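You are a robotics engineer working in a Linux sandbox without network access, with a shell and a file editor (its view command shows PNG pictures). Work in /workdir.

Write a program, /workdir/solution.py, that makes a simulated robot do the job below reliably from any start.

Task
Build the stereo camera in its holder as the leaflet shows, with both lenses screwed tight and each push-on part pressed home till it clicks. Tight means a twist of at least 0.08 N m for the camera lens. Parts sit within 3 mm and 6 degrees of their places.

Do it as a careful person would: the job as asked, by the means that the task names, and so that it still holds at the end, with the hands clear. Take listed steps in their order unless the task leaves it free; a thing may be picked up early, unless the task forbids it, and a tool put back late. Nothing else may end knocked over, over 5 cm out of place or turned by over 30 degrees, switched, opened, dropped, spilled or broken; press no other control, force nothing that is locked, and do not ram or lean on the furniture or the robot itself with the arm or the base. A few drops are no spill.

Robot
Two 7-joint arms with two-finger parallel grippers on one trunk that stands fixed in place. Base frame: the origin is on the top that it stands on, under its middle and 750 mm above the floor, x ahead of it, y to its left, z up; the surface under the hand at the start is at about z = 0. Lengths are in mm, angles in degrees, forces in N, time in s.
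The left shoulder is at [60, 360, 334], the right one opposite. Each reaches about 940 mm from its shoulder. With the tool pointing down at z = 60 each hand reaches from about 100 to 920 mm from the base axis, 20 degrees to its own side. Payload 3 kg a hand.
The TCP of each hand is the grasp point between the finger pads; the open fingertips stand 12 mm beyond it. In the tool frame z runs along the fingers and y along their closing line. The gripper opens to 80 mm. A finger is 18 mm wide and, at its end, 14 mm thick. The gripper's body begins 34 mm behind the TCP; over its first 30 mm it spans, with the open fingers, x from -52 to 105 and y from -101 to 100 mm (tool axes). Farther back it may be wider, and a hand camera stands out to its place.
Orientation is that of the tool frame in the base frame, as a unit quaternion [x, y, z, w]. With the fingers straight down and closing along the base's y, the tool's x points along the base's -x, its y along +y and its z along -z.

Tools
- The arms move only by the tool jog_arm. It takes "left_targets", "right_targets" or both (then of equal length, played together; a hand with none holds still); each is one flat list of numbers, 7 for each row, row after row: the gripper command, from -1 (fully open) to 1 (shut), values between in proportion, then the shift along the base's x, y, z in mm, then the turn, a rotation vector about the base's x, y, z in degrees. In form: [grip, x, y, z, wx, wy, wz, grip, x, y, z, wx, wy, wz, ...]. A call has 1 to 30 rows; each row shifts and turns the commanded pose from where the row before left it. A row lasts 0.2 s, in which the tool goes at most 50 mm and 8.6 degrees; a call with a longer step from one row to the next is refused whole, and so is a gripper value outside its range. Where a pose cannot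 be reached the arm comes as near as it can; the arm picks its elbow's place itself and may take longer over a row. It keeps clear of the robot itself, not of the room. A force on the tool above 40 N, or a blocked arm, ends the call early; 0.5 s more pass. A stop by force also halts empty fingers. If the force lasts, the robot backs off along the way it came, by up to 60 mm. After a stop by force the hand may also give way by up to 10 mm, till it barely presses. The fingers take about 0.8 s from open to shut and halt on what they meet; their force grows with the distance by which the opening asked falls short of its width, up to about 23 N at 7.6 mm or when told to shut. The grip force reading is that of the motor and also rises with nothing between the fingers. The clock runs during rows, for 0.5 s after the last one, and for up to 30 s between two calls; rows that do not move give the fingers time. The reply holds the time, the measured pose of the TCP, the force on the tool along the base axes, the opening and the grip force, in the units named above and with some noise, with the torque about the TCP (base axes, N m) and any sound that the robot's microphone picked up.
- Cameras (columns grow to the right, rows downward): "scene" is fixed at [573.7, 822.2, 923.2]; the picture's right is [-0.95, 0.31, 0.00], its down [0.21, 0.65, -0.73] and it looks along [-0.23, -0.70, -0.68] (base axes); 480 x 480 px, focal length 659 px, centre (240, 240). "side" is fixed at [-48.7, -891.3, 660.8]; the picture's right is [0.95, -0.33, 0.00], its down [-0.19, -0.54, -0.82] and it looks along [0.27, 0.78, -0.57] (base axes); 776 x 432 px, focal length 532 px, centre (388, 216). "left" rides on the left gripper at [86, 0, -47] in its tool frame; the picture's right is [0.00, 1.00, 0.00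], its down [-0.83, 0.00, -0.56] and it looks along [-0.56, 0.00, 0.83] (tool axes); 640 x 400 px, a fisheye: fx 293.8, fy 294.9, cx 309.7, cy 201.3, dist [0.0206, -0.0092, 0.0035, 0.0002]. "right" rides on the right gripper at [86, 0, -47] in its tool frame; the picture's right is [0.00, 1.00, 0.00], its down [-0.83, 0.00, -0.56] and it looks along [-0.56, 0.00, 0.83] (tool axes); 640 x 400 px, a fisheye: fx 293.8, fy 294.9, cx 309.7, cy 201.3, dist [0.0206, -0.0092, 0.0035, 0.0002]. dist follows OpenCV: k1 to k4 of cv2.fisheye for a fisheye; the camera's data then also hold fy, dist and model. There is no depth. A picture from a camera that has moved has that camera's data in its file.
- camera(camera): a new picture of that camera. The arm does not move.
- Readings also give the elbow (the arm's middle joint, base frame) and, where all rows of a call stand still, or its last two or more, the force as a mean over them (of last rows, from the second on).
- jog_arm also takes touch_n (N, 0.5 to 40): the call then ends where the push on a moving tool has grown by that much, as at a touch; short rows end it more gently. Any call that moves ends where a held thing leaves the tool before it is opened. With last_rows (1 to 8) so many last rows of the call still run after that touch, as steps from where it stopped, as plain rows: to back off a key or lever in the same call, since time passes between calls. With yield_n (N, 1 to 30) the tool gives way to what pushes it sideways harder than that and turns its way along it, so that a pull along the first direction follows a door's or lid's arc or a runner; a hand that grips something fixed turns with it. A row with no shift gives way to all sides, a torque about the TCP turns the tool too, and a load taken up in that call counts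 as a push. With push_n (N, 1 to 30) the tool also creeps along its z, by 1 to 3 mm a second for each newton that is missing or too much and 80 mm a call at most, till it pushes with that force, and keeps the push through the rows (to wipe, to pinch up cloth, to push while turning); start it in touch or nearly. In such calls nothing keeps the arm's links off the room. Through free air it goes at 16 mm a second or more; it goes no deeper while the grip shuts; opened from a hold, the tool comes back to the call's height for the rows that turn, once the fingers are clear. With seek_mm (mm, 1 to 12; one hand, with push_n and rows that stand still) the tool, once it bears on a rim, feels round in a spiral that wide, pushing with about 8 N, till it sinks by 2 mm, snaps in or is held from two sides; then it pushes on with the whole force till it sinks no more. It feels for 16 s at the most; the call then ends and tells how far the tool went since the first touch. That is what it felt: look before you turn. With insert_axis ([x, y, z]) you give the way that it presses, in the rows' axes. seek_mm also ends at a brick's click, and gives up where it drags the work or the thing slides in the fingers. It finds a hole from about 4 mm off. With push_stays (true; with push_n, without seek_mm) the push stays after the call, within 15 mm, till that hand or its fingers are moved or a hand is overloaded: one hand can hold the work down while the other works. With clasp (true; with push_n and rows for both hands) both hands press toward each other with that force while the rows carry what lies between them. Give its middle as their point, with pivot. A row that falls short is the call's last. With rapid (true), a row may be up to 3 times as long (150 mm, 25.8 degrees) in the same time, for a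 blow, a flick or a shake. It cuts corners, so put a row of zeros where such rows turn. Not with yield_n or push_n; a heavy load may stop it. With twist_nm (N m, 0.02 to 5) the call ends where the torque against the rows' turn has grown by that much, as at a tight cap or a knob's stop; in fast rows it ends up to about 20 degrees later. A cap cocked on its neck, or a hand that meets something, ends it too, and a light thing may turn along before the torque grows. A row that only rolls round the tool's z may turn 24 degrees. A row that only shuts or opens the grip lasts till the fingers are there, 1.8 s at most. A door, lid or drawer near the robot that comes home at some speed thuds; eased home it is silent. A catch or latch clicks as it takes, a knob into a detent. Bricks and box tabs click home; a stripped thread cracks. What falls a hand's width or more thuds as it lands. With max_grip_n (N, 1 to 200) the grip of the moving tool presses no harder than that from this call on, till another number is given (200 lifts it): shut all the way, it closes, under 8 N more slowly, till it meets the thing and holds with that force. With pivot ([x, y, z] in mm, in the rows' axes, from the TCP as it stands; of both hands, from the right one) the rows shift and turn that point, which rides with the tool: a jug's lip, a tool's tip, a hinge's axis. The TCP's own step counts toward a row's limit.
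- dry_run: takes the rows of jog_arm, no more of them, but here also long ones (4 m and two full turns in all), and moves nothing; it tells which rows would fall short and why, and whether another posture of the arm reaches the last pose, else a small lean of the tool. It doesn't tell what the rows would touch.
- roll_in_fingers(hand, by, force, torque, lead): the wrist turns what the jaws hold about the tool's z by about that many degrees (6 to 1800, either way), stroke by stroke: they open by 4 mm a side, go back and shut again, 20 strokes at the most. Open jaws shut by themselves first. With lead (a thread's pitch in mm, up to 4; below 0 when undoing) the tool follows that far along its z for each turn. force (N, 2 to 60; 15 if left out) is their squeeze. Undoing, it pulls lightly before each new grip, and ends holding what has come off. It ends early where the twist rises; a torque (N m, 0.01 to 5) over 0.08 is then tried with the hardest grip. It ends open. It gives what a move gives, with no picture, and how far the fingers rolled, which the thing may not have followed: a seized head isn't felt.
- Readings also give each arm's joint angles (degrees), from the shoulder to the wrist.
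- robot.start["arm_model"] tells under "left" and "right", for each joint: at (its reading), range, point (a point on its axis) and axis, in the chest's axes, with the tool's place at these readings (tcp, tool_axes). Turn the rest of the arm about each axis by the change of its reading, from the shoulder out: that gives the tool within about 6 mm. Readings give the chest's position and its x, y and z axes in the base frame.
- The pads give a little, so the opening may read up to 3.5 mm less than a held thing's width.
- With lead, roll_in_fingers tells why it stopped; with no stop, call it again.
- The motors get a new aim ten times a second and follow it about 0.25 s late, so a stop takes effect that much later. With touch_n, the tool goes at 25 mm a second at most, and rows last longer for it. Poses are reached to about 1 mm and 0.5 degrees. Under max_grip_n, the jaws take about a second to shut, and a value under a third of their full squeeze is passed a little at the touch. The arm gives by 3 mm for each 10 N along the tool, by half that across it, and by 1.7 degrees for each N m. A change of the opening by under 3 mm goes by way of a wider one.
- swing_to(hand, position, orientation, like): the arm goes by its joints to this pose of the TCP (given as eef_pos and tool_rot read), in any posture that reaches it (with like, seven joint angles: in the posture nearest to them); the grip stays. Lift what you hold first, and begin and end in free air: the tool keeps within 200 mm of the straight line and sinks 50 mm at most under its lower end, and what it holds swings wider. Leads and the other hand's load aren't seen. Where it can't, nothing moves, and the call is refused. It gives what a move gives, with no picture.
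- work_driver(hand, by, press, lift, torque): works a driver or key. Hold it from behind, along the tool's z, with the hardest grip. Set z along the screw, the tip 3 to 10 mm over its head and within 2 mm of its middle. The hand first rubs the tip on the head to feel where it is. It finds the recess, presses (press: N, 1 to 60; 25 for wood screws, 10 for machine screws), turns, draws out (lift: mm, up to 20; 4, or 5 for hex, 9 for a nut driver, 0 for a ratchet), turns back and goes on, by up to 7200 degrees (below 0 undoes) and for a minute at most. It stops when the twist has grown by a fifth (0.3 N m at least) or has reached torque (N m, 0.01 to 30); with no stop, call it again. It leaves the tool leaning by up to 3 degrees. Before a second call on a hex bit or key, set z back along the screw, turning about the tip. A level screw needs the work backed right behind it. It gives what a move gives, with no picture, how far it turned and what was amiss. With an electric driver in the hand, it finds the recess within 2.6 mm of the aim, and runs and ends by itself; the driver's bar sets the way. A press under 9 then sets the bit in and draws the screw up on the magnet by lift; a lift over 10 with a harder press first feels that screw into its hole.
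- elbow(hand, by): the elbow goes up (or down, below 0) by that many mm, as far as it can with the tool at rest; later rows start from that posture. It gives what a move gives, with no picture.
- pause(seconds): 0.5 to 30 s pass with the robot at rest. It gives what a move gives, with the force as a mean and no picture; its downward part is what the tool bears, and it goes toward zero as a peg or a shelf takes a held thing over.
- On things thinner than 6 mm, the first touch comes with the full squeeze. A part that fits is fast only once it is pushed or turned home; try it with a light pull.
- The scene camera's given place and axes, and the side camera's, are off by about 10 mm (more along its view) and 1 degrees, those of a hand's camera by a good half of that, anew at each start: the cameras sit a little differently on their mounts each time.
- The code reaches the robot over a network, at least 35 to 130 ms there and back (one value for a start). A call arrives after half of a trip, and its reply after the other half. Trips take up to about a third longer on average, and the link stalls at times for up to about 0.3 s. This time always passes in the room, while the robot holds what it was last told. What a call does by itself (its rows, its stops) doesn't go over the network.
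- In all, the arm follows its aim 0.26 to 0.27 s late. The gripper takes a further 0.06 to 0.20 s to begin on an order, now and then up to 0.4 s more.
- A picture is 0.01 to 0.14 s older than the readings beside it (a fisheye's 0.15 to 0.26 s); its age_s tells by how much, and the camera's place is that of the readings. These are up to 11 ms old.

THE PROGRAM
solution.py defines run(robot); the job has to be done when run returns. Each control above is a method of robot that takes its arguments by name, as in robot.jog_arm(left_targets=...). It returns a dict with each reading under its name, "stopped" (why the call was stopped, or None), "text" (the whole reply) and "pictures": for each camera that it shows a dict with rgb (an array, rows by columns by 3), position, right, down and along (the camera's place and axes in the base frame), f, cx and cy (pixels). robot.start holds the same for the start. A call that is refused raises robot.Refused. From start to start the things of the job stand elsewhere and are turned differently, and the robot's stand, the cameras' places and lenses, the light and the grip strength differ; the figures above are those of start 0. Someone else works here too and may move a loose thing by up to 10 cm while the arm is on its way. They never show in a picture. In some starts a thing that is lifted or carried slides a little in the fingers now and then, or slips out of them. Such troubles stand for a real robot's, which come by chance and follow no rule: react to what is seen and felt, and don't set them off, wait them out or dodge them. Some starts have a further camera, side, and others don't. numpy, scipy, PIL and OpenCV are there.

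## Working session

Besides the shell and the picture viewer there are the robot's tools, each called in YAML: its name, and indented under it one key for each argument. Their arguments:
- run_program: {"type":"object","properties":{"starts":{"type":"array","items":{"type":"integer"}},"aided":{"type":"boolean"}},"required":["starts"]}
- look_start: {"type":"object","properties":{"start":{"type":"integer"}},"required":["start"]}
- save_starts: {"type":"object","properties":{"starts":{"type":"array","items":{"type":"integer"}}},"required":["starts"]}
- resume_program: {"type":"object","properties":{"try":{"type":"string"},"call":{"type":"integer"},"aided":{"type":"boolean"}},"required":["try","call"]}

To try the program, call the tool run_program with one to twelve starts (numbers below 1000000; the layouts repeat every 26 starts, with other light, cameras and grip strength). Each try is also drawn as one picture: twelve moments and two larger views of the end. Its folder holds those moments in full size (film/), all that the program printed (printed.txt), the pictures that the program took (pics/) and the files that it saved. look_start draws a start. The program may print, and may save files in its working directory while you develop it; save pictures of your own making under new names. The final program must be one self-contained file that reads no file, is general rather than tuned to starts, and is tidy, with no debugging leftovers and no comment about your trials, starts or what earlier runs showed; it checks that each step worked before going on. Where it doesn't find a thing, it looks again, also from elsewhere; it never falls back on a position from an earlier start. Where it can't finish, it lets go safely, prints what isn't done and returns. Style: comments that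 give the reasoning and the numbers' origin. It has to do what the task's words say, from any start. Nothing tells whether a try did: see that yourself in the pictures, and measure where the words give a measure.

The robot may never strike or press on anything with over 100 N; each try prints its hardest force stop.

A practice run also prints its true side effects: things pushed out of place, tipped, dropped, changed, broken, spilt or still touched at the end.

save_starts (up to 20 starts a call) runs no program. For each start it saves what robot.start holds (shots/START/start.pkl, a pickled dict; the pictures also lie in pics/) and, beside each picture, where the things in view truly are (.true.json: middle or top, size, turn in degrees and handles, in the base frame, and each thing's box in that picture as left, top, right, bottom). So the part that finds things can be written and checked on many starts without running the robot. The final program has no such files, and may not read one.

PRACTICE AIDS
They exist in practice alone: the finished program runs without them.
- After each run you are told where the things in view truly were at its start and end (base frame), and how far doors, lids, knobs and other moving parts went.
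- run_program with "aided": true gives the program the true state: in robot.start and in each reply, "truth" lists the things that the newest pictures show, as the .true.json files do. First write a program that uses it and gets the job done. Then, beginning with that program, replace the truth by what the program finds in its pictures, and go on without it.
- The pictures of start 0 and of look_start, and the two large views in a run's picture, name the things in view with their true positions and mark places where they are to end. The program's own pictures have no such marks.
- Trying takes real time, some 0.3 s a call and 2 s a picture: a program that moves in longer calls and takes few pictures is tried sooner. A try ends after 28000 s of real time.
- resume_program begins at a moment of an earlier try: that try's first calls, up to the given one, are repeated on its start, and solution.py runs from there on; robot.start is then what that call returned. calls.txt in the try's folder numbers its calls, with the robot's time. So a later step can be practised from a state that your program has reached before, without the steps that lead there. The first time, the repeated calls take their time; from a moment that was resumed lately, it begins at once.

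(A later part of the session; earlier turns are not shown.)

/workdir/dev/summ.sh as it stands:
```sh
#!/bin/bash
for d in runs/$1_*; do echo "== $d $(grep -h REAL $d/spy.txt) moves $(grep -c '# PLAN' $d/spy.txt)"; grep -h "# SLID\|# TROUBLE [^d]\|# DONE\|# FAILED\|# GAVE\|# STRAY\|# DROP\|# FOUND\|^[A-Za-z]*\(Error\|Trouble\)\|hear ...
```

```bash
cd /workdir; dev/summ.sh 034 "# SCREW"; grep -h "# PLAN\|# SEATED\|# clicks" runs/034_start212/spy.txt | cut -c1-190; grep -h "# peak\|# EXAMINE\|# TROUBLE" runs/034_start217/spy.txt | cut -c1-120 | head -40
```

```text
== runs/034_start212    # REAL 579 cpu 37 moves 5
   # STRAY truth [237.0, -391.0, 15.0] tilt 0 err [ 72.66 502.04   5.89] 90
   # FOUND lens hood ready
   # STRAY truth [237.0, -391.0, 15.0] tilt 0 err [138.6  718.21   0.  ] 0
   # DONE
== runs/034_start213    # REAL 656 cpu 43 moves 7
   # DROP pattern projector row 1 18 from [193.34 298.27] hand [227.9 220.2  57.6]
   # FOUND pattern projector astray
   # STRAY truth [212.0, 244.0, 9.0] tilt 90 err [ 0.    0.03 -0.19] -0
   # FOUND pattern projector astray
   # STRAY truth [376.0, 294.0, 9.0] tilt 90 err [-0.1   0.04  0.12] -1
   # FOUND pattern projector ready
   # STRAY truth [227.0, 111.0, 17.0] tilt 0 err [-0.16  0.51 -0.  ] 0
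   # DROP heat sink row 2 14 from [148.09 206.52] hand [211.3 104.8  56.3]
   # FOUND heat sink ready
   # STRAY truth [170.0, 177.0, 7.0] tilt 0 err [ 0.11 -0.07  0.  ] 0
   # DONE
== runs/034_start214    # REAL 537 cpu 38 moves 5
   # DROP pattern projector row 1 18 from [238.14 382.89] hand [254.  308.9  59.2]
   # FOUND pattern projector ready
   # STRAY truth [236.0, 384.0, 17.0] tilt 0 err [ 0.07 -0.06  0.  ] 0
   # DROP heat sink row 1 20 from [232.03 331.8 ] hand [245.8 274.8  48.1]
   # FOUND heat sink ready
   # STRAY truth [232.0, 328.0, 7.0] tilt 0 err [-0.05  0.7  -0.  ] 0
   # DONE
== runs/034_start215    # REAL 1437 cpu 57 moves 10
   # DROP camera lens row 3 8 from [ 371.08 -190.3 ] hand [ 269.1 -103.7  102.3]
   # FOUND camera lens ready
   # STRAY truth [312.0, -143.0, 21.0] tilt 0 err [ 0.34 -0.01  0.  ] 0
   # DROP camera lens row 4 8 from [ 370.6  -250.06] hand [249.6 -84.6 102.2]
   # FOUND camera lens astray
   # STRAY truth [310.0, -202.0, 13.0] tilt 90 err [ 0.03 -0.21 -0.06] 0
   # FOUND camera lens astray
   # STRAY truth [320.0, 274.0, 13.0] tilt 90 err [-0.   -0.23  0.04] -1
   # FOUND camera lens ready
   # STRAY truth [374.0, 287.0, 21.0] tilt 0 err [-0.13 -0.48  0.  ] 0
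   # SCREW r y64 t0 s0 h32 o16 c0.4 120
   # SCREWED 1084.0 2
   # SCREW l y57 t0 s0 h32 o16 c0.4 120
   # SCREWED 1052.0 2
   # DONE
== runs/034_start216    # REAL 312 cpu 32 moves 2
   # DROP camera cover row 2 9 from [417.38 -41.17] hand [332.6 -57.9 103. ]
   # FOUND camera cover ready
   # STRAY truth [384.0, -50.0, 22.0] tilt 0 err [ 0.64 -0.31 -0.5 ] 0
   # DONE
== runs/034_start217    # REAL 985 cpu 101 moves 5
   # DROP camera lens row 4 10 from [ 431.35 -272.86] hand [ 290.7 -211.9  102.4]
   # TROUBLE the camera lens isn't to be found
   # TROUBLE the camera lens isn't to be found
   # TROUBLE the camera lens isn't to be found
   # GAVE UP
   # FAILED
   # PLAN camera cover [ 340.18 -128.47] l y-14 t-15 s0 h36 o16 c0.3 > l y-15 t-15 s0 h36 o10 c0.6 [ 200.18 -159.85]
   # clicks 1
   # SEATED camera cover gap 0.10 [-0.19  0.25  0.49  0.19  0.1   0.  ] share 0.95 [0.1  0.11 0.07 0.21 0.05 0.03]
   # PLAN lens hood [ 237.45 -502.57] r y-21 t30 s0 h12 o16 c2.7 > r y57 t30 s0 h12 o10 c2.9 > r y56 t30 s6 h8 o16 c2.7 > r y-35 t30 s6 h8 o10 c2.6 [310.8  110.23]
   # PLAN lens hood [317.05  97.98] r y56 t30 s9 h8 o16 c2.9 > r y-35 t30 s9 h8 o10 c2.8 [375.56 329.43]
   # PLAN lens hood [375.6  327.21] l y20 t15 s0 h22 o16 c0.4 > l y76 t15 s0 h22 o10 c0.9 [ 200.16 -234.85]
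   # clicks 1
   # SEATED lens hood gap 0.10 [ 0.07 -0.27  0.56 -0.06 -0.1  -0.  ] share 0.99 [0.11 0.15 0.19 0.25 0.26 2.  ]
   # PLAN lens hood [ 236.85 -391.07] r y24 t40 s0 h33 o16 c4.4 > r y-3 t40 s0 h33 o10 c3.0 [200.2  -84.85]
   # clicks 1
   # SEATED lens hood gap 0.20 [ 0.01  0.13 -0.02 -0.14  0.32 -0.  ] share 0.97 [0.34 0.26 0.37 0.54 0.7  2.  ]
   # TROUBLE dropped camera lens 161
   # peak [ 332. -248.   13.] 0.19
   # peak [ -60. -752.   13.] 0.17
   # peak [ 348. -200.   13.] 0.11
   # peak [ -48. -708.   13.] 0.11
   # peak [ 292.  -212.    29.6] 1.00
   # peak [ 317. -248.   70.] 0.28
   # peak [ 326. -230.    4.] 0.24
   # EXAMINE camera lens 3 [ 309.64 -255.51   80.83] tilt 103 low 63.6 share 0.30 lead -99
   # EXAMINE camera lens 3 [ 327.38 -235.94    3.08] tilt 18 low -19.3 share 0.35 lead -160
   # EXAMINE camera lens 3 [ 330.34 -239.56    7.22] tilt 17 low -15.2 share 0.28 lead -236
   # peak [ -36. -797.   43.] 0.26
   # peak [ -48. -743.   40.] 0.24
   # EXAMINE camera lens 3 [ -42.41 -807.47   48.67] tilt 77 low 33.4 share 0.37 lead -73
   # EXAMINE camera lens 3 [ -50.1  -746.44   44.08] tilt 18 low 21.6 share 0.28 lead -191
   # EXAMINE camera lens 3 [ -58.18 -746.23   17.09] tilt 73 low 1.2 share 0.31 lead -221
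   # peak [ 345. -245.   40.] 0.27
   # peak [ 324. -242.   19.] 0.22
   # EXAMINE camera lens 3 [ 351.15 -251.33   46.16] tilt 134 low 22.8 share 0.30 lead -168
   # EXAMINE camera lens 3 [ 323.   -233.05   14.76] tilt 83 low 0.4 share 0.30 lead -232
   # EXAMINE camera lens 3 [ 349.03 -196.87   23.03] tilt 33 low 1.0 share 0.25 lead -277
   # peak [ -24. -753.   43.] 0.26
   # peak [ -45. -753.   34.] 0.24
   # EXAMINE camera lens 3 [ -26.13 -758.36   50.25] tilt 87 low 36.7 share 0.35 lead -106
   # EXAMINE camera lens 3 [ -45.66 -767.39   38.69] tilt 60 low 21.2 share 0.45 lead -30
   # EXAMINE camera lens 3 [ -51.79 -716.62   22.87] tilt 127 low 0.5 share 0.26 lead -298
   # peak [ 325. -242.    4.] 0.25
   # peak [ 298. -239.   97.] 0.23
   # EXAMINE camera lens 3 [ 326.77 -239.42   11.69] tilt 35 low -10.1 share 0.34 lead -167
   # EXAMINE camera lens 3 [ 296.23 -230.43   94.66] tilt 66 low 77.8 share 0.35 lead -67
   # EXAMINE camera lens 3 [ 286.86 -222.62   19.74] tilt 19 low -2.7 share 0.33 lead -122
   # TROUBLE the camera lens isn't to be found
   # peak [ 332. -244.   13.] 0.20
   # peak [-32. -56.  13.] 0.15
   # peak [ 292.  -212.    29.6] 1.00
   # peak [ 314. -247.   79.] 0.28
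   # peak [ 323. -229.    4.] 0.25
   # EXAMINE camera lens 3 [ 312.25 -252.37   82.05] tilt 108 low 63.5 share 0.25 lead -128
   # EXAMINE camera lens 3 [ 329.5  -238.22    2.06] tilt 10 low -20.0 share 0.38 lead -120
   # EXAMINE camera lens 3 [ 327.44 -238.9     4.56] tilt 18 low -17.9 share 0.33 lead -182
```

```bash
cd /workdir; ls; ls src dev; wc -l src/*.py; cat dev/mk.sh; cat dev/run_job.py; cat dev/summ.sh
```

```text
__pycache__
dev
pics
runs
shots
solution.py
src
start0
v
dev:
base.py
cam0.py
crop.py
data.py
dims.py
drops.py
exp.py
last.sh
lib.py
mk.sh
mode.py
mont.py
mount0.pkl
ov.py
par0.pkl
par1.pkl
relview.py
run_exp.py
run_job.py
run_survey.py
run_x.py
scene.py
show.py
spy.py
src_026
src_028
src_030b
src_032
src_old
summ.sh
sv.py
t1.py
t10.py
t11.py
t12.py
t13.py
t2.py
t3.py
t4.py
t5.py
t6.py
t7.py
t8.py
t9.py
tab.py
tamper.py
truth.py
vfar.py
vloc.py
vplan.py
vrescue.py
vslide.py
vstray.py
vunw.py
vwalls.py
vwalls2.py
why.py

src:
10_geometry.py
20_shapes.py
25_parts.py
30_vision.py
35_finding.py
37_fallen.py
40_hand.py
50_bench.py
60_routes.py
70_survey.py
72_search.py
75_plan.py
77_rescue.py
80_job.py
    79 src/10_geometry.py
   127 src/20_shapes.py
   119 src/25_parts.py
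   185 src/30_vision.py
   163 src/35_finding.py
    62 src/37_fallen.py
   163 src/40_hand.py
   112 src/50_bench.py
   110 src/60_routes.py
   230 src/70_survey.py
   111 src/72_search.py
   236 src/75_plan.py
   187 src/77_rescue.py
   344 src/80_job.py
  2228 total
#!/bin/bash
cd /workdir; { for f in src/[0-8]*.py; do cat $f; echo; echo; done; cat dev/spy.py -; } > solution.py
def fmt(s): return '%s y%d t%d s%d h%d o%d c%.1f'%(s.hand.name[0],s.hand.polar(s.tool)[3],*s.grasp.hold[:3],s.opening-s.grasp.width,s.cost)
def run(robot):
    global say
    spy=Spy(robot); say=lambda *a: spy.say('   #',*a); B=Builder(spy); b=B.bench; shots=[]
    look=Hand.look
    def look2(self):
        got=[]
        class R: 
            def camera(_,**kw):
                r=spy.camera(**kw); got.append(r); return r
        self.robot=R(); sh=look(self); self.robot=spy
        p=dict(got[0]['pictures'][self.name]); p['rgb']=cv2.imencode('.jpg',p['rgb'],[1,96,cv2.IMWRITE_JPEG_SAMPLING_FACTOR,cv2.IMWRITE_JPEG_SAMPLING_FACTOR_444])[1]; shots.append((self.name,p,sh.tool,self.opening,sh.table,spy.n,[(t.kind.name,t.place,t.seated,t.held) for t in b.things],got[0].get('truth'))); return sh
    Hand.look=look2
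    check=Builder.check_load
    def check2(self,hand,thing,shot):
        P=shot.tool@thing.held@pose(z=thing.kind.size[2]/2)
        c=[t for t in getattr(spy,'seen',[]) if t['name']==thing.kind.name]
        if c:
            t=min(c,key=lambda t:np.linalg.norm(t['centre']-P[:3,3])); say('truth in hand',shot.tool[:3,:3].T@(t['centre']-P[:3,3]),'tilt',t['tilt'],'yaw %.0f'%wrap(t['yaw']-yaw_of(P),180))
        check(self,hand,thing,shot)
    Builder.check_load=check2
    survey=Bench.survey; D={}
    def survey2(self):
        far=survey(self)
        if D: return far
        say('SURVEY',self.holder.place[:2,3],'%.2f'%yaw_of(self.holder.place),[(inverse(CAMERA_IN_TOOL)@h.mount)[:3,3] for h in self.hands],'cpu %.0f'%time.process_time())
        D.update(mounts=[h.mount for h in b.hands],holder=b.holder.place,things=[(t.kind.name,t.place) for t in b.things],walls=b.walls); return far
    Bench.survey=survey2
    guesses=Search.guesses; near=[]
    def guesses2(self,S,kind,spot):
        near.append((kind.name,spot,list(range(len(shots)-len(S),len(shots))),[(t.kind.name,t.place) for t in b.things])); return guesses(self,S,kind,spot)
    Search.guesses=guesses2
    enter=Search.enter
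    def enter2(self,thing,place):
        enter(self,thing,place); c=(thing.place@pose(z=thing.kind.size[2]/2))[:3,3]
        T=[t for s in shots[-3:] for t in s[7] or [] if t['name']==thing.kind.name]
        if T:
            t=min(T,key=lambda t:np.linalg.norm(t['centre']-c)); say('STRAY truth',t['centre'],'tilt',t['tilt'],'err',c-t['centre'],'%.0f'%(tilt_of(thing.place)-t['tilt']))
    Search.enter=enter2
    if 'tamper' in globals(): tamper(B,spy)
    give_up=Builder.give_up
    def give_up2(self): D['failed']=True; give_up(self)
    Builder.give_up=give_up2
    try: B.build(); say('FAILED' if 'failed' in D else 'DONE')
    except Exception:
        say('FAILED',traceback.format_exc())
        for h in b.hands: h.look()
    say('REAL %.0f cpu %.0f'%(time.time()-spy.t0,time.process_time()))
    pickle.dump(dict(D,shots=shots,near=near,truth=list(spy.truth.values())),open('scene.pkl','wb'))
#!/bin/bash
for d in runs/$1_*; do echo "== $d $(grep -h REAL $d/spy.txt) moves $(grep -c '# PLAN' $d/spy.txt)"; grep -h "# SLID\|# TROUBLE [^d]\|# DONE\|# FAILED\|# GAVE\|# STRAY\|# DROP\|# FOUND\|^[A-Za-z]*\(Error\|Trouble\)\|heard: \(pop\|crack\)\|leaves${2:+\|$2}" $d/spy.txt | cut -c1-200; done
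```

```bash
cd /workdir; cat src/10_geometry.py src/20_shapes.py src/25_parts.py
```

```text
import collections
import contextlib
import copy
import functools
import itertools
import math
import re
from dataclasses import dataclass, replace

import cv2
import numpy as np
from scipy.ndimage import grey_opening, minimum_filter1d
from scipy.spatial.transform import Rotation


# ---------------------------------------------------------------------------------------------
# Poses (4 x 4 matrices; mm and degrees throughout)
# ---------------------------------------------------------------------------------------------

def pose(x=0.0, y=0.0, z=0.0, rx=0.0, ry=0.0, rz=0.0):
    """A shift, and a turn given as a rotation vector."""
    m = np.eye(4)
    m[:3, :3] = cv2.Rodrigues(np.radians(np.array([rx, ry, rz], float)))[0]
    m[:3, 3] = x, y, z
    return m


def inverse(m):
    out = np.eye(4)
    out[:3, :3] = m[:3, :3].T
    out[:3, 3] = -m[:3, :3].T @ m[:3, 3]
    return out


def carry(m, points):
    return np.asarray(points, float) @ m[:3, :3].T + m[:3, 3]


def shifted(m, x=0.0, y=0.0, z=0.0):
    """The same pose, moved along the base axes."""
    out = m.copy()
    out[:3, 3] += x, y, z
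    return out


def turn_between(a, b):
    """The rotation vector, about the base axes, that takes pose a to pose b."""
    return Rotation.from_matrix(b[:3, :3] @ a[:3, :3].T).as_rotvec(degrees=True)


def yaw_of(m):
    """The heading of a pose, read from its y axis, which a tool pointing down shares with the base."""
    return math.degrees(math.atan2(-m[0, 1], m[1, 1]))


def tilt_of(m):
    """0 for a part that stands upright, 180 for one that is upside down."""
    return math.degrees(math.acos(np.clip(m[2, 2], -1, 1)))


def tip_of(tool):
    return math.degrees(math.atan2(tool[2, 0], -tool[2, 2]))


def wrap(angle, period=360.0):
    return (angle + period / 2) % period - period / 2


def apart(a, b):
    """The distance between two poses, seen from above."""
    return math.hypot(a[0, 3] - b[0, 3], a[1, 3] - b[1, 3])


def tool_down(x, y, z, yaw=0.0, tip=0.0):
    """Fingers down; at yaw 0 the camera trails toward the robot. A tip swings the fingers toward
    the camera's side, so that the hand leans the other way and the camera rises."""
    return pose(x, y, z, rz=yaw) @ pose(ry=180.0 + tip)


# ---------------------------------------------------------------------------------------------
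# Shapes: a few solids and the edges that a picture shows of them
# ---------------------------------------------------------------------------------------------

class Shape:
    """Built up by chained calls. The origin is the middle of the underside, z is up."""

    def __init__(self, spacing=2.0):
        self.spacing = spacing          # between two sample points on an edge
        self.boxes, self.drums, self.balls, self.outlined_drums = [], [], [], []
        self.points, self.tangents = np.zeros((0, 3)), np.zeros((0, 3))

    def _add(self, points, tangents):
        self.points = np.vstack([self.points, points])
        self.tangents = np.vstack([self.tangents, tangents])
        return self

    def line(self, a, b):
        a, b = np.array(a, float), np.array(b, float)
        length = np.linalg.norm(b - a)
        count = max(1, int(length / self.spacing - 0.37))
        along = (np.arange(count) + 1.0) / (count + 1.0)
        return self._add(a + along[:, None] * (b - a), np.tile((b - a) / length, (count, 1)))

    def frame(self, length, width, z, x=0.0, y=0.0):
        corners = [(x + i * length / 2, y + j * width / 2, z) for i, j in ((1, 1), (-1, 1), (-1, -1), (1, -1))]
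        for k in range(4):
            self.line(corners[k - 1], corners[k])
        return self

    def ring(self, diameter, z, x=0.0, y=0.0):
        count = max(8, 4 * int(diameter * math.pi / self.spacing / 4 + 0.5))
        angle = (np.arange(count) + 0.5) * 2 * math.pi / count
        c, s, zero = np.cos(angle), np.sin(angle), np.zeros(count)
        return self._add(np.c_[x + c * diameter / 2, y + s * diameter / 2, zero + z], np.c_[-s, c, zero])

    def box(self, length, width, low, high, x=0.0, y=0.0, edges="top sides foot"):
        self.boxes.append([(x - length / 2, y - width / 2, low), (x + length / 2, y + width / 2, high)])
        if "top" in edges:
            self.frame(length, width, high, x, y)
        if "foot" in edges:
            self.frame(length, width, low, x, y)
        if "sides" in edges:
            for cx in (x - length / 2, x + length / 2):
                for cy in (y - width / 2, y + width / 2):
                    self.line((cx, cy, low), (cx, cy, high))
        return self

    def drum(self, diameter, low, high, x=0.0, y=0.0, edges="top sides foot"):
        self.drums.append((x, y, diameter / 2, low, high))
        if "top" in edges:
            self.ring(diameter, high, x, y)
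        if "foot" in edges:
            self.ring(diameter, low, x, y)
        if "sides" in edges:
            self.outlined_drums.append(self.drums[-1])
        return self

    def ball(self, diameter, z):
        self.balls.append((z, diameter / 2))
        return self

    def crosswise(self):
        """The same solids, without the edges that run along x."""
        shape, across = copy.copy(self), abs(self.tangents[:, 0]) < 0.9
        shape.points, shape.tangents = self.points[across], self.tangents[across]
        return shape

    def hulls(self):
        """For each solid, points that span it."""
        angle = np.linspace(0, 2 * math.pi, 16, endpoint=False)
        for low, high in self.boxes:
            yield np.array(list(itertools.product(*zip(low, high))), float)
        for x, y, radius, low, high in self.drums + [(0, 0, r, z - r, z + r) for z, r in self.balls]:
            yield np.array([(x + radius * math.cos(a), y + radius * math.sin(a), z) for a in angle for z in (low, high)])

    def lowest(self, place):
        """The height of its lowest point at that pose."""
        corners = list(self.hulls())[:len(self.boxes) + len(self.drums)]
        return min([carry(place, c)[:, 2].min() for c in corners] + [carry(place, (0, 0, z))[2] - r for z, r in self.balls])

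    def edges(self, eye):
        """Sample points and their tangents, with the outlines that round solids have from the eye."""
        points, tangents = [self.points], [self.tangents]
        for x, y, radius, low, high in self.outlined_drums:
            distance = math.hypot(eye[0] - x, eye[1] - y)
            if distance > 1.5 * radius:
                count = max(1, int((high - low) / self.spacing - 0.37))
                z = low + (high - low) * (np.arange(count) + 1.0) / (count + 1.0)
                for side in (1, -1):
                    angle = math.atan2(eye[1] - y, eye[0] - x) + side * math.acos(radius / distance)
                    points.append(np.c_[0 * z + x + radius * math.cos(angle), 0 * z + y + radius * math.sin(angle), z])
                    tangents.append(np.tile([0.0, 0.0, 1.0], (count, 1)))
        for z, radius in self.balls:
            sight = eye - (0.0, 0.0, z)
            distance = np.linalg.norm(sight)
            u, v = np.linalg.svd(sight[None])[2][1:]
            angle = np.linspace(0, 2 * math.pi, 32, endpoint=False)[:, None]
            sine = radius / distance
            points.append((0.0, 0.0, z) + sight * sine ** 2
                          + radius * math.sqrt(1 - sine ** 2) * (u * np.cos(angle) + v * np.sin(angle)))
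            tangents.append(v * np.cos(angle) - u * np.sin(angle))
        return np.vstack(points), np.vstack(tangents)

    def hides(self, points, eye, grow=-0.25):
        """Which points have a solid between them and the eye. Solids are shrunk a little by default,
        so that none hides its own edges."""
        way = eye - points
        way[np.abs(way) < 1e-9] = 1e-9
        hidden = np.zeros(len(points), bool)
        for low, high in self.boxes:
            a, b = (np.subtract(low, grow) - points) / way, (np.add(high, grow) - points) / way
            hidden |= np.maximum(np.minimum(a, b).max(1), 0) < np.minimum(np.maximum(a, b).min(1), 1)
        flat = (way[:, :2] ** 2).sum(1)
        for x, y, radius, low, high in self.drums:
            a, b = (low - grow - points[:, 2]) / way[:, 2], (high + grow - points[:, 2]) / way[:, 2]
            first, last = np.maximum(np.minimum(a, b), 0), np.minimum(np.maximum(a, b), 1)
            off = points[:, :2] - (x, y)
            nearest = np.clip(-(off * way[:, :2]).sum(1) / flat, first, last)
            hidden |= (first < last) & (np.linalg.norm(off + nearest[:, None] * way[:, :2], axis=1) < radius + grow)
        for z, radius in self.balls:
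            off = points - (0.0, 0.0, z)
            nearest = np.clip(-(off * way).sum(1) / (way ** 2).sum(1), 0, 1)
            hidden |= np.linalg.norm(off + nearest[:, None] * way, axis=1) < radius + grow
        return hidden


# ---------------------------------------------------------------------------------------------
# The kit. Sizes were measured in close pictures; x runs along the camera's long side.
# ---------------------------------------------------------------------------------------------

def holder_shape():
    """The screwed-down board, its four fences and the camera's back; the origin is on the table."""
    shape = Shape(3.0).box(324, 92, 0, 12, edges="").box(270, 58, 12, 19.5, edges="top")
    shape.frame(258.4, 46.1, 26.8).frame(258.4, 46.1, 19.6)
    shape.box(34.4, 10.1, 20, 26.3, edges="top").frame(35.8, 11.7, 19.6)
    for i in (1, -1):
        shape.box(250.8, 11.7, 12, 16.6, y=35.5 * i, edges="top").box(11.6, 58.7, 12, 16.6, x=141.6 * i, edges="top")
        shape.box(264, 3, 20, 26.8, y=24.55 * i, edges="").box(3, 52, 20, 26.8, x=130.7 * i, edges="")
        for j in (1, -1):
            shape.drum(5, 20, 45, 75 * i, 14.5 * j, edges="sides").ring(7.2, 12.5, 157.3 * i, 29.5 * j)
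    return shape


def processor_shape():
    shape = Shape().box(53.7, 39.7, 0, 11.4).drum(7.9, 11.4, 18.5, edges="sides foot").ring(5, 19.5)
    for i in (1, -1):
        shape.frame(6.1, 8.1, 11.4, 21 * i, 12 * i).frame(6.1, 8.1, 11.4, 21 * i, -4 * i)
    return shape


def sensor_shape():
    shape = Shape().box(37.8, 39.9, 0, 10.7).frame(16.3, 16.3, 10.7).frame(11.6, 11.6, 10.7)
    for y, z in itertools.product((14.5, -14.5), (0, 10.7)):
        shape.ring(5.9, z, y=y)
    return shape


def mount_shape():
    shape = Shape().box(38, 40, 0, 11.4).drum(21.5, 11.4, 16.6, edges="top foot").ring(17.1, 16.6).ring(17.1, 0)
    for y, z in itertools.product((14.5, -14.5), (0, 11.4)):
        shape.ring(5.9, z, y=y)
    return shape


def lens_shape():
    return Shape(1.5).drum(16, 0, 8, edges="sides foot").drum(25.7, 8.3, 41.3).ring(25.7, 19.6).ring(25.7, 22)


def cover_shape():
    shape = Shape(3.0).box(270, 58, 0, 35.8).ring(20.4, 35.8)
    for i in (1, -1):
        shape.drum(34, 35.8, 39.6, 75 * i, edges="top foot").ring(29.1, 39.6, 75 * i)
        shape.drum(10, 35.8, 41.7, 32 * i, edges="sides foot").ring(6.5, 43.2, 32 * i)
        shape.ring(6.4, 35.8, 121 * i, 17).ring(6.4, 35.8, 121 * i, -17)
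    return shape


def marker_shape():
    return Shape(1.5).drum(5.6, 0, 10, edges="sides").drum(13.7, 10, 22, edges="sides foot").ball(15.8, 28.7)


# Colours as tints (see Shot) less the table's: that way the light and the camera's cast drop out.
WHITE, GREY, BLACK = (0.25, -0.11, 0.22), (-0.72, -0.12, 0.29), (-1.2, -0.12, 0.22)
GREEN, BLUE, RED = (-0.66, -0.69, -0.1), (-0.25, -0.45, 0.65), (-0.6, 0.48, 0.0)
ORANGE, YELLOW, HOLLOW = (-0.3, 0.29, -0.23), (-0.2, 0.04, -0.33), (-1.1, 0.0, 0.0)


@dataclass(frozen=True, eq=False)
class Kind:
    name: str
    shape: Shape
    size: tuple                 # length, width, height
    face: float                 # the height at which `patches` lie
    patches: tuple              # (colour, outer, inner): a number is a circle's diameter, a pair a rectangle
    grip: float = 0.0           # the TCP's usual height over the underside while it is held
    shallow: float = 0.0        # the fingertips reach down at least to this height
    stands_at: float = 0.0      # the underside's height as supplied: lenses and markers stand in a rack

    @property
    def round(self):
        return self.size[0] == self.size[1]

    @property
    def colour(self):
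        """What most of its surface shows."""
        return YELLOW if self is LAMP else self.patches[0][0]

    @property
    def middle(self):
        """The middle of what has that colour."""
        return pose(z=self.shape.balls[0][0] if self.shape.balls else self.size[2] / 2)


HOLDER = Kind("holder", holder_shape(), (324, 92, 46), 20, ((GREY, (266, 54), 0),))
PROCESSOR = Kind("processor module", processor_shape(), (54, 40, 20), 11, ((GREEN, (52, 38), 10),), 14.5, 6.5)
PROJECTOR = Kind("pattern projector", Shape(1.5).drum(17.6, 0, 32.8).ring(11.6, 34.1).ring(8.6, 0), (18, 18, 34), 30,
                 ((RED, 18, 10),), 24, 20)
SINK = Kind("heat sink", Shape().drum(31.9, 0, 13.8).ring(19, 13.8).ring(19, 0), (32, 32, 14), 14,
            ((ORANGE, 31, 20), (HOLLOW, 14, 0)), 14.5, 8)
SENSOR = Kind("image sensor", sensor_shape(), (38, 40, 11), 11, ((BLUE, (36, 38), (18, 18)),), 14.5, 5.5)
MOUNT = Kind("lens mount", mount_shape(), (38, 40, 17), 12, ((WHITE, (36, 38), 22), (HOLLOW, 13, 0)), 14.5, 6.5)
LENS = Kind("camera lens", lens_shape(), (26, 26, 42), 36, ((BLACK, 26, 14),), 32, 28, 8)
COVER = Kind("camera cover", cover_shape(), (270, 58, 43), 36, ((WHITE, (266, 54), 24), (HOLLOW, 14, 0)), 36, 29)
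LAMP = Kind("work lamp", Shape(1.5).drum(21.8, 0, 17.1, edges="sides foot").ring(16, 18.1).ring(10.6, 0), (22, 22, 18), 18,
            ((WHITE, 13, 0), (YELLOW, 24, 18)), 14.5, 9.5)
HOOD = Kind("lens hood", Shape().drum(41.7, 0, 29.8).ring(35.4, 29.8).ring(35.4, 0), (42, 42, 30), 30, ((ORANGE, 42, 35),), 22, 19)
MARKER = Kind("tracking marker", marker_shape(), (16, 16, 37), 30, ((WHITE, 14, 0),), 29, 21, 6)


@dataclass(frozen=True)
class Step:
    """One step of the leaflet. Heights are those of the part's underside, over the table."""
    kind: Kind
    seats: tuple                # x and y in the holder's frame
    z: float                    # once it is home
    entry: float                # how far above that it first meets its pins, peg or hole
    clicks: bool = False


MIDDLE, EYES = ((0, 0),), ((75, 0), (-75, 0))
STEPS = (Step(PROCESSOR, MIDDLE, 20, 7, True), Step(PROJECTOR, MIDDLE, 31.5, 9, True), Step(SINK, MIDDLE, 31.7, 34),
         Step(SENSOR, EYES, 20, 27), Step(MOUNT, EYES, 31, 16), Step(LENS, EYES, 43, 5), Step(COVER, MIDDLE, 20, 62, True),
         Step(LAMP, ((32, 0), (-32, 0)), 56, 7, True), Step(HOOD, EYES, 56, 26, True),
         Step(MARKER, ((121, 17), (121, -17), (-121, 17), (-121, -17)), 46, 10))
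STEP_OF = {step.kind: step for step in STEPS}
```

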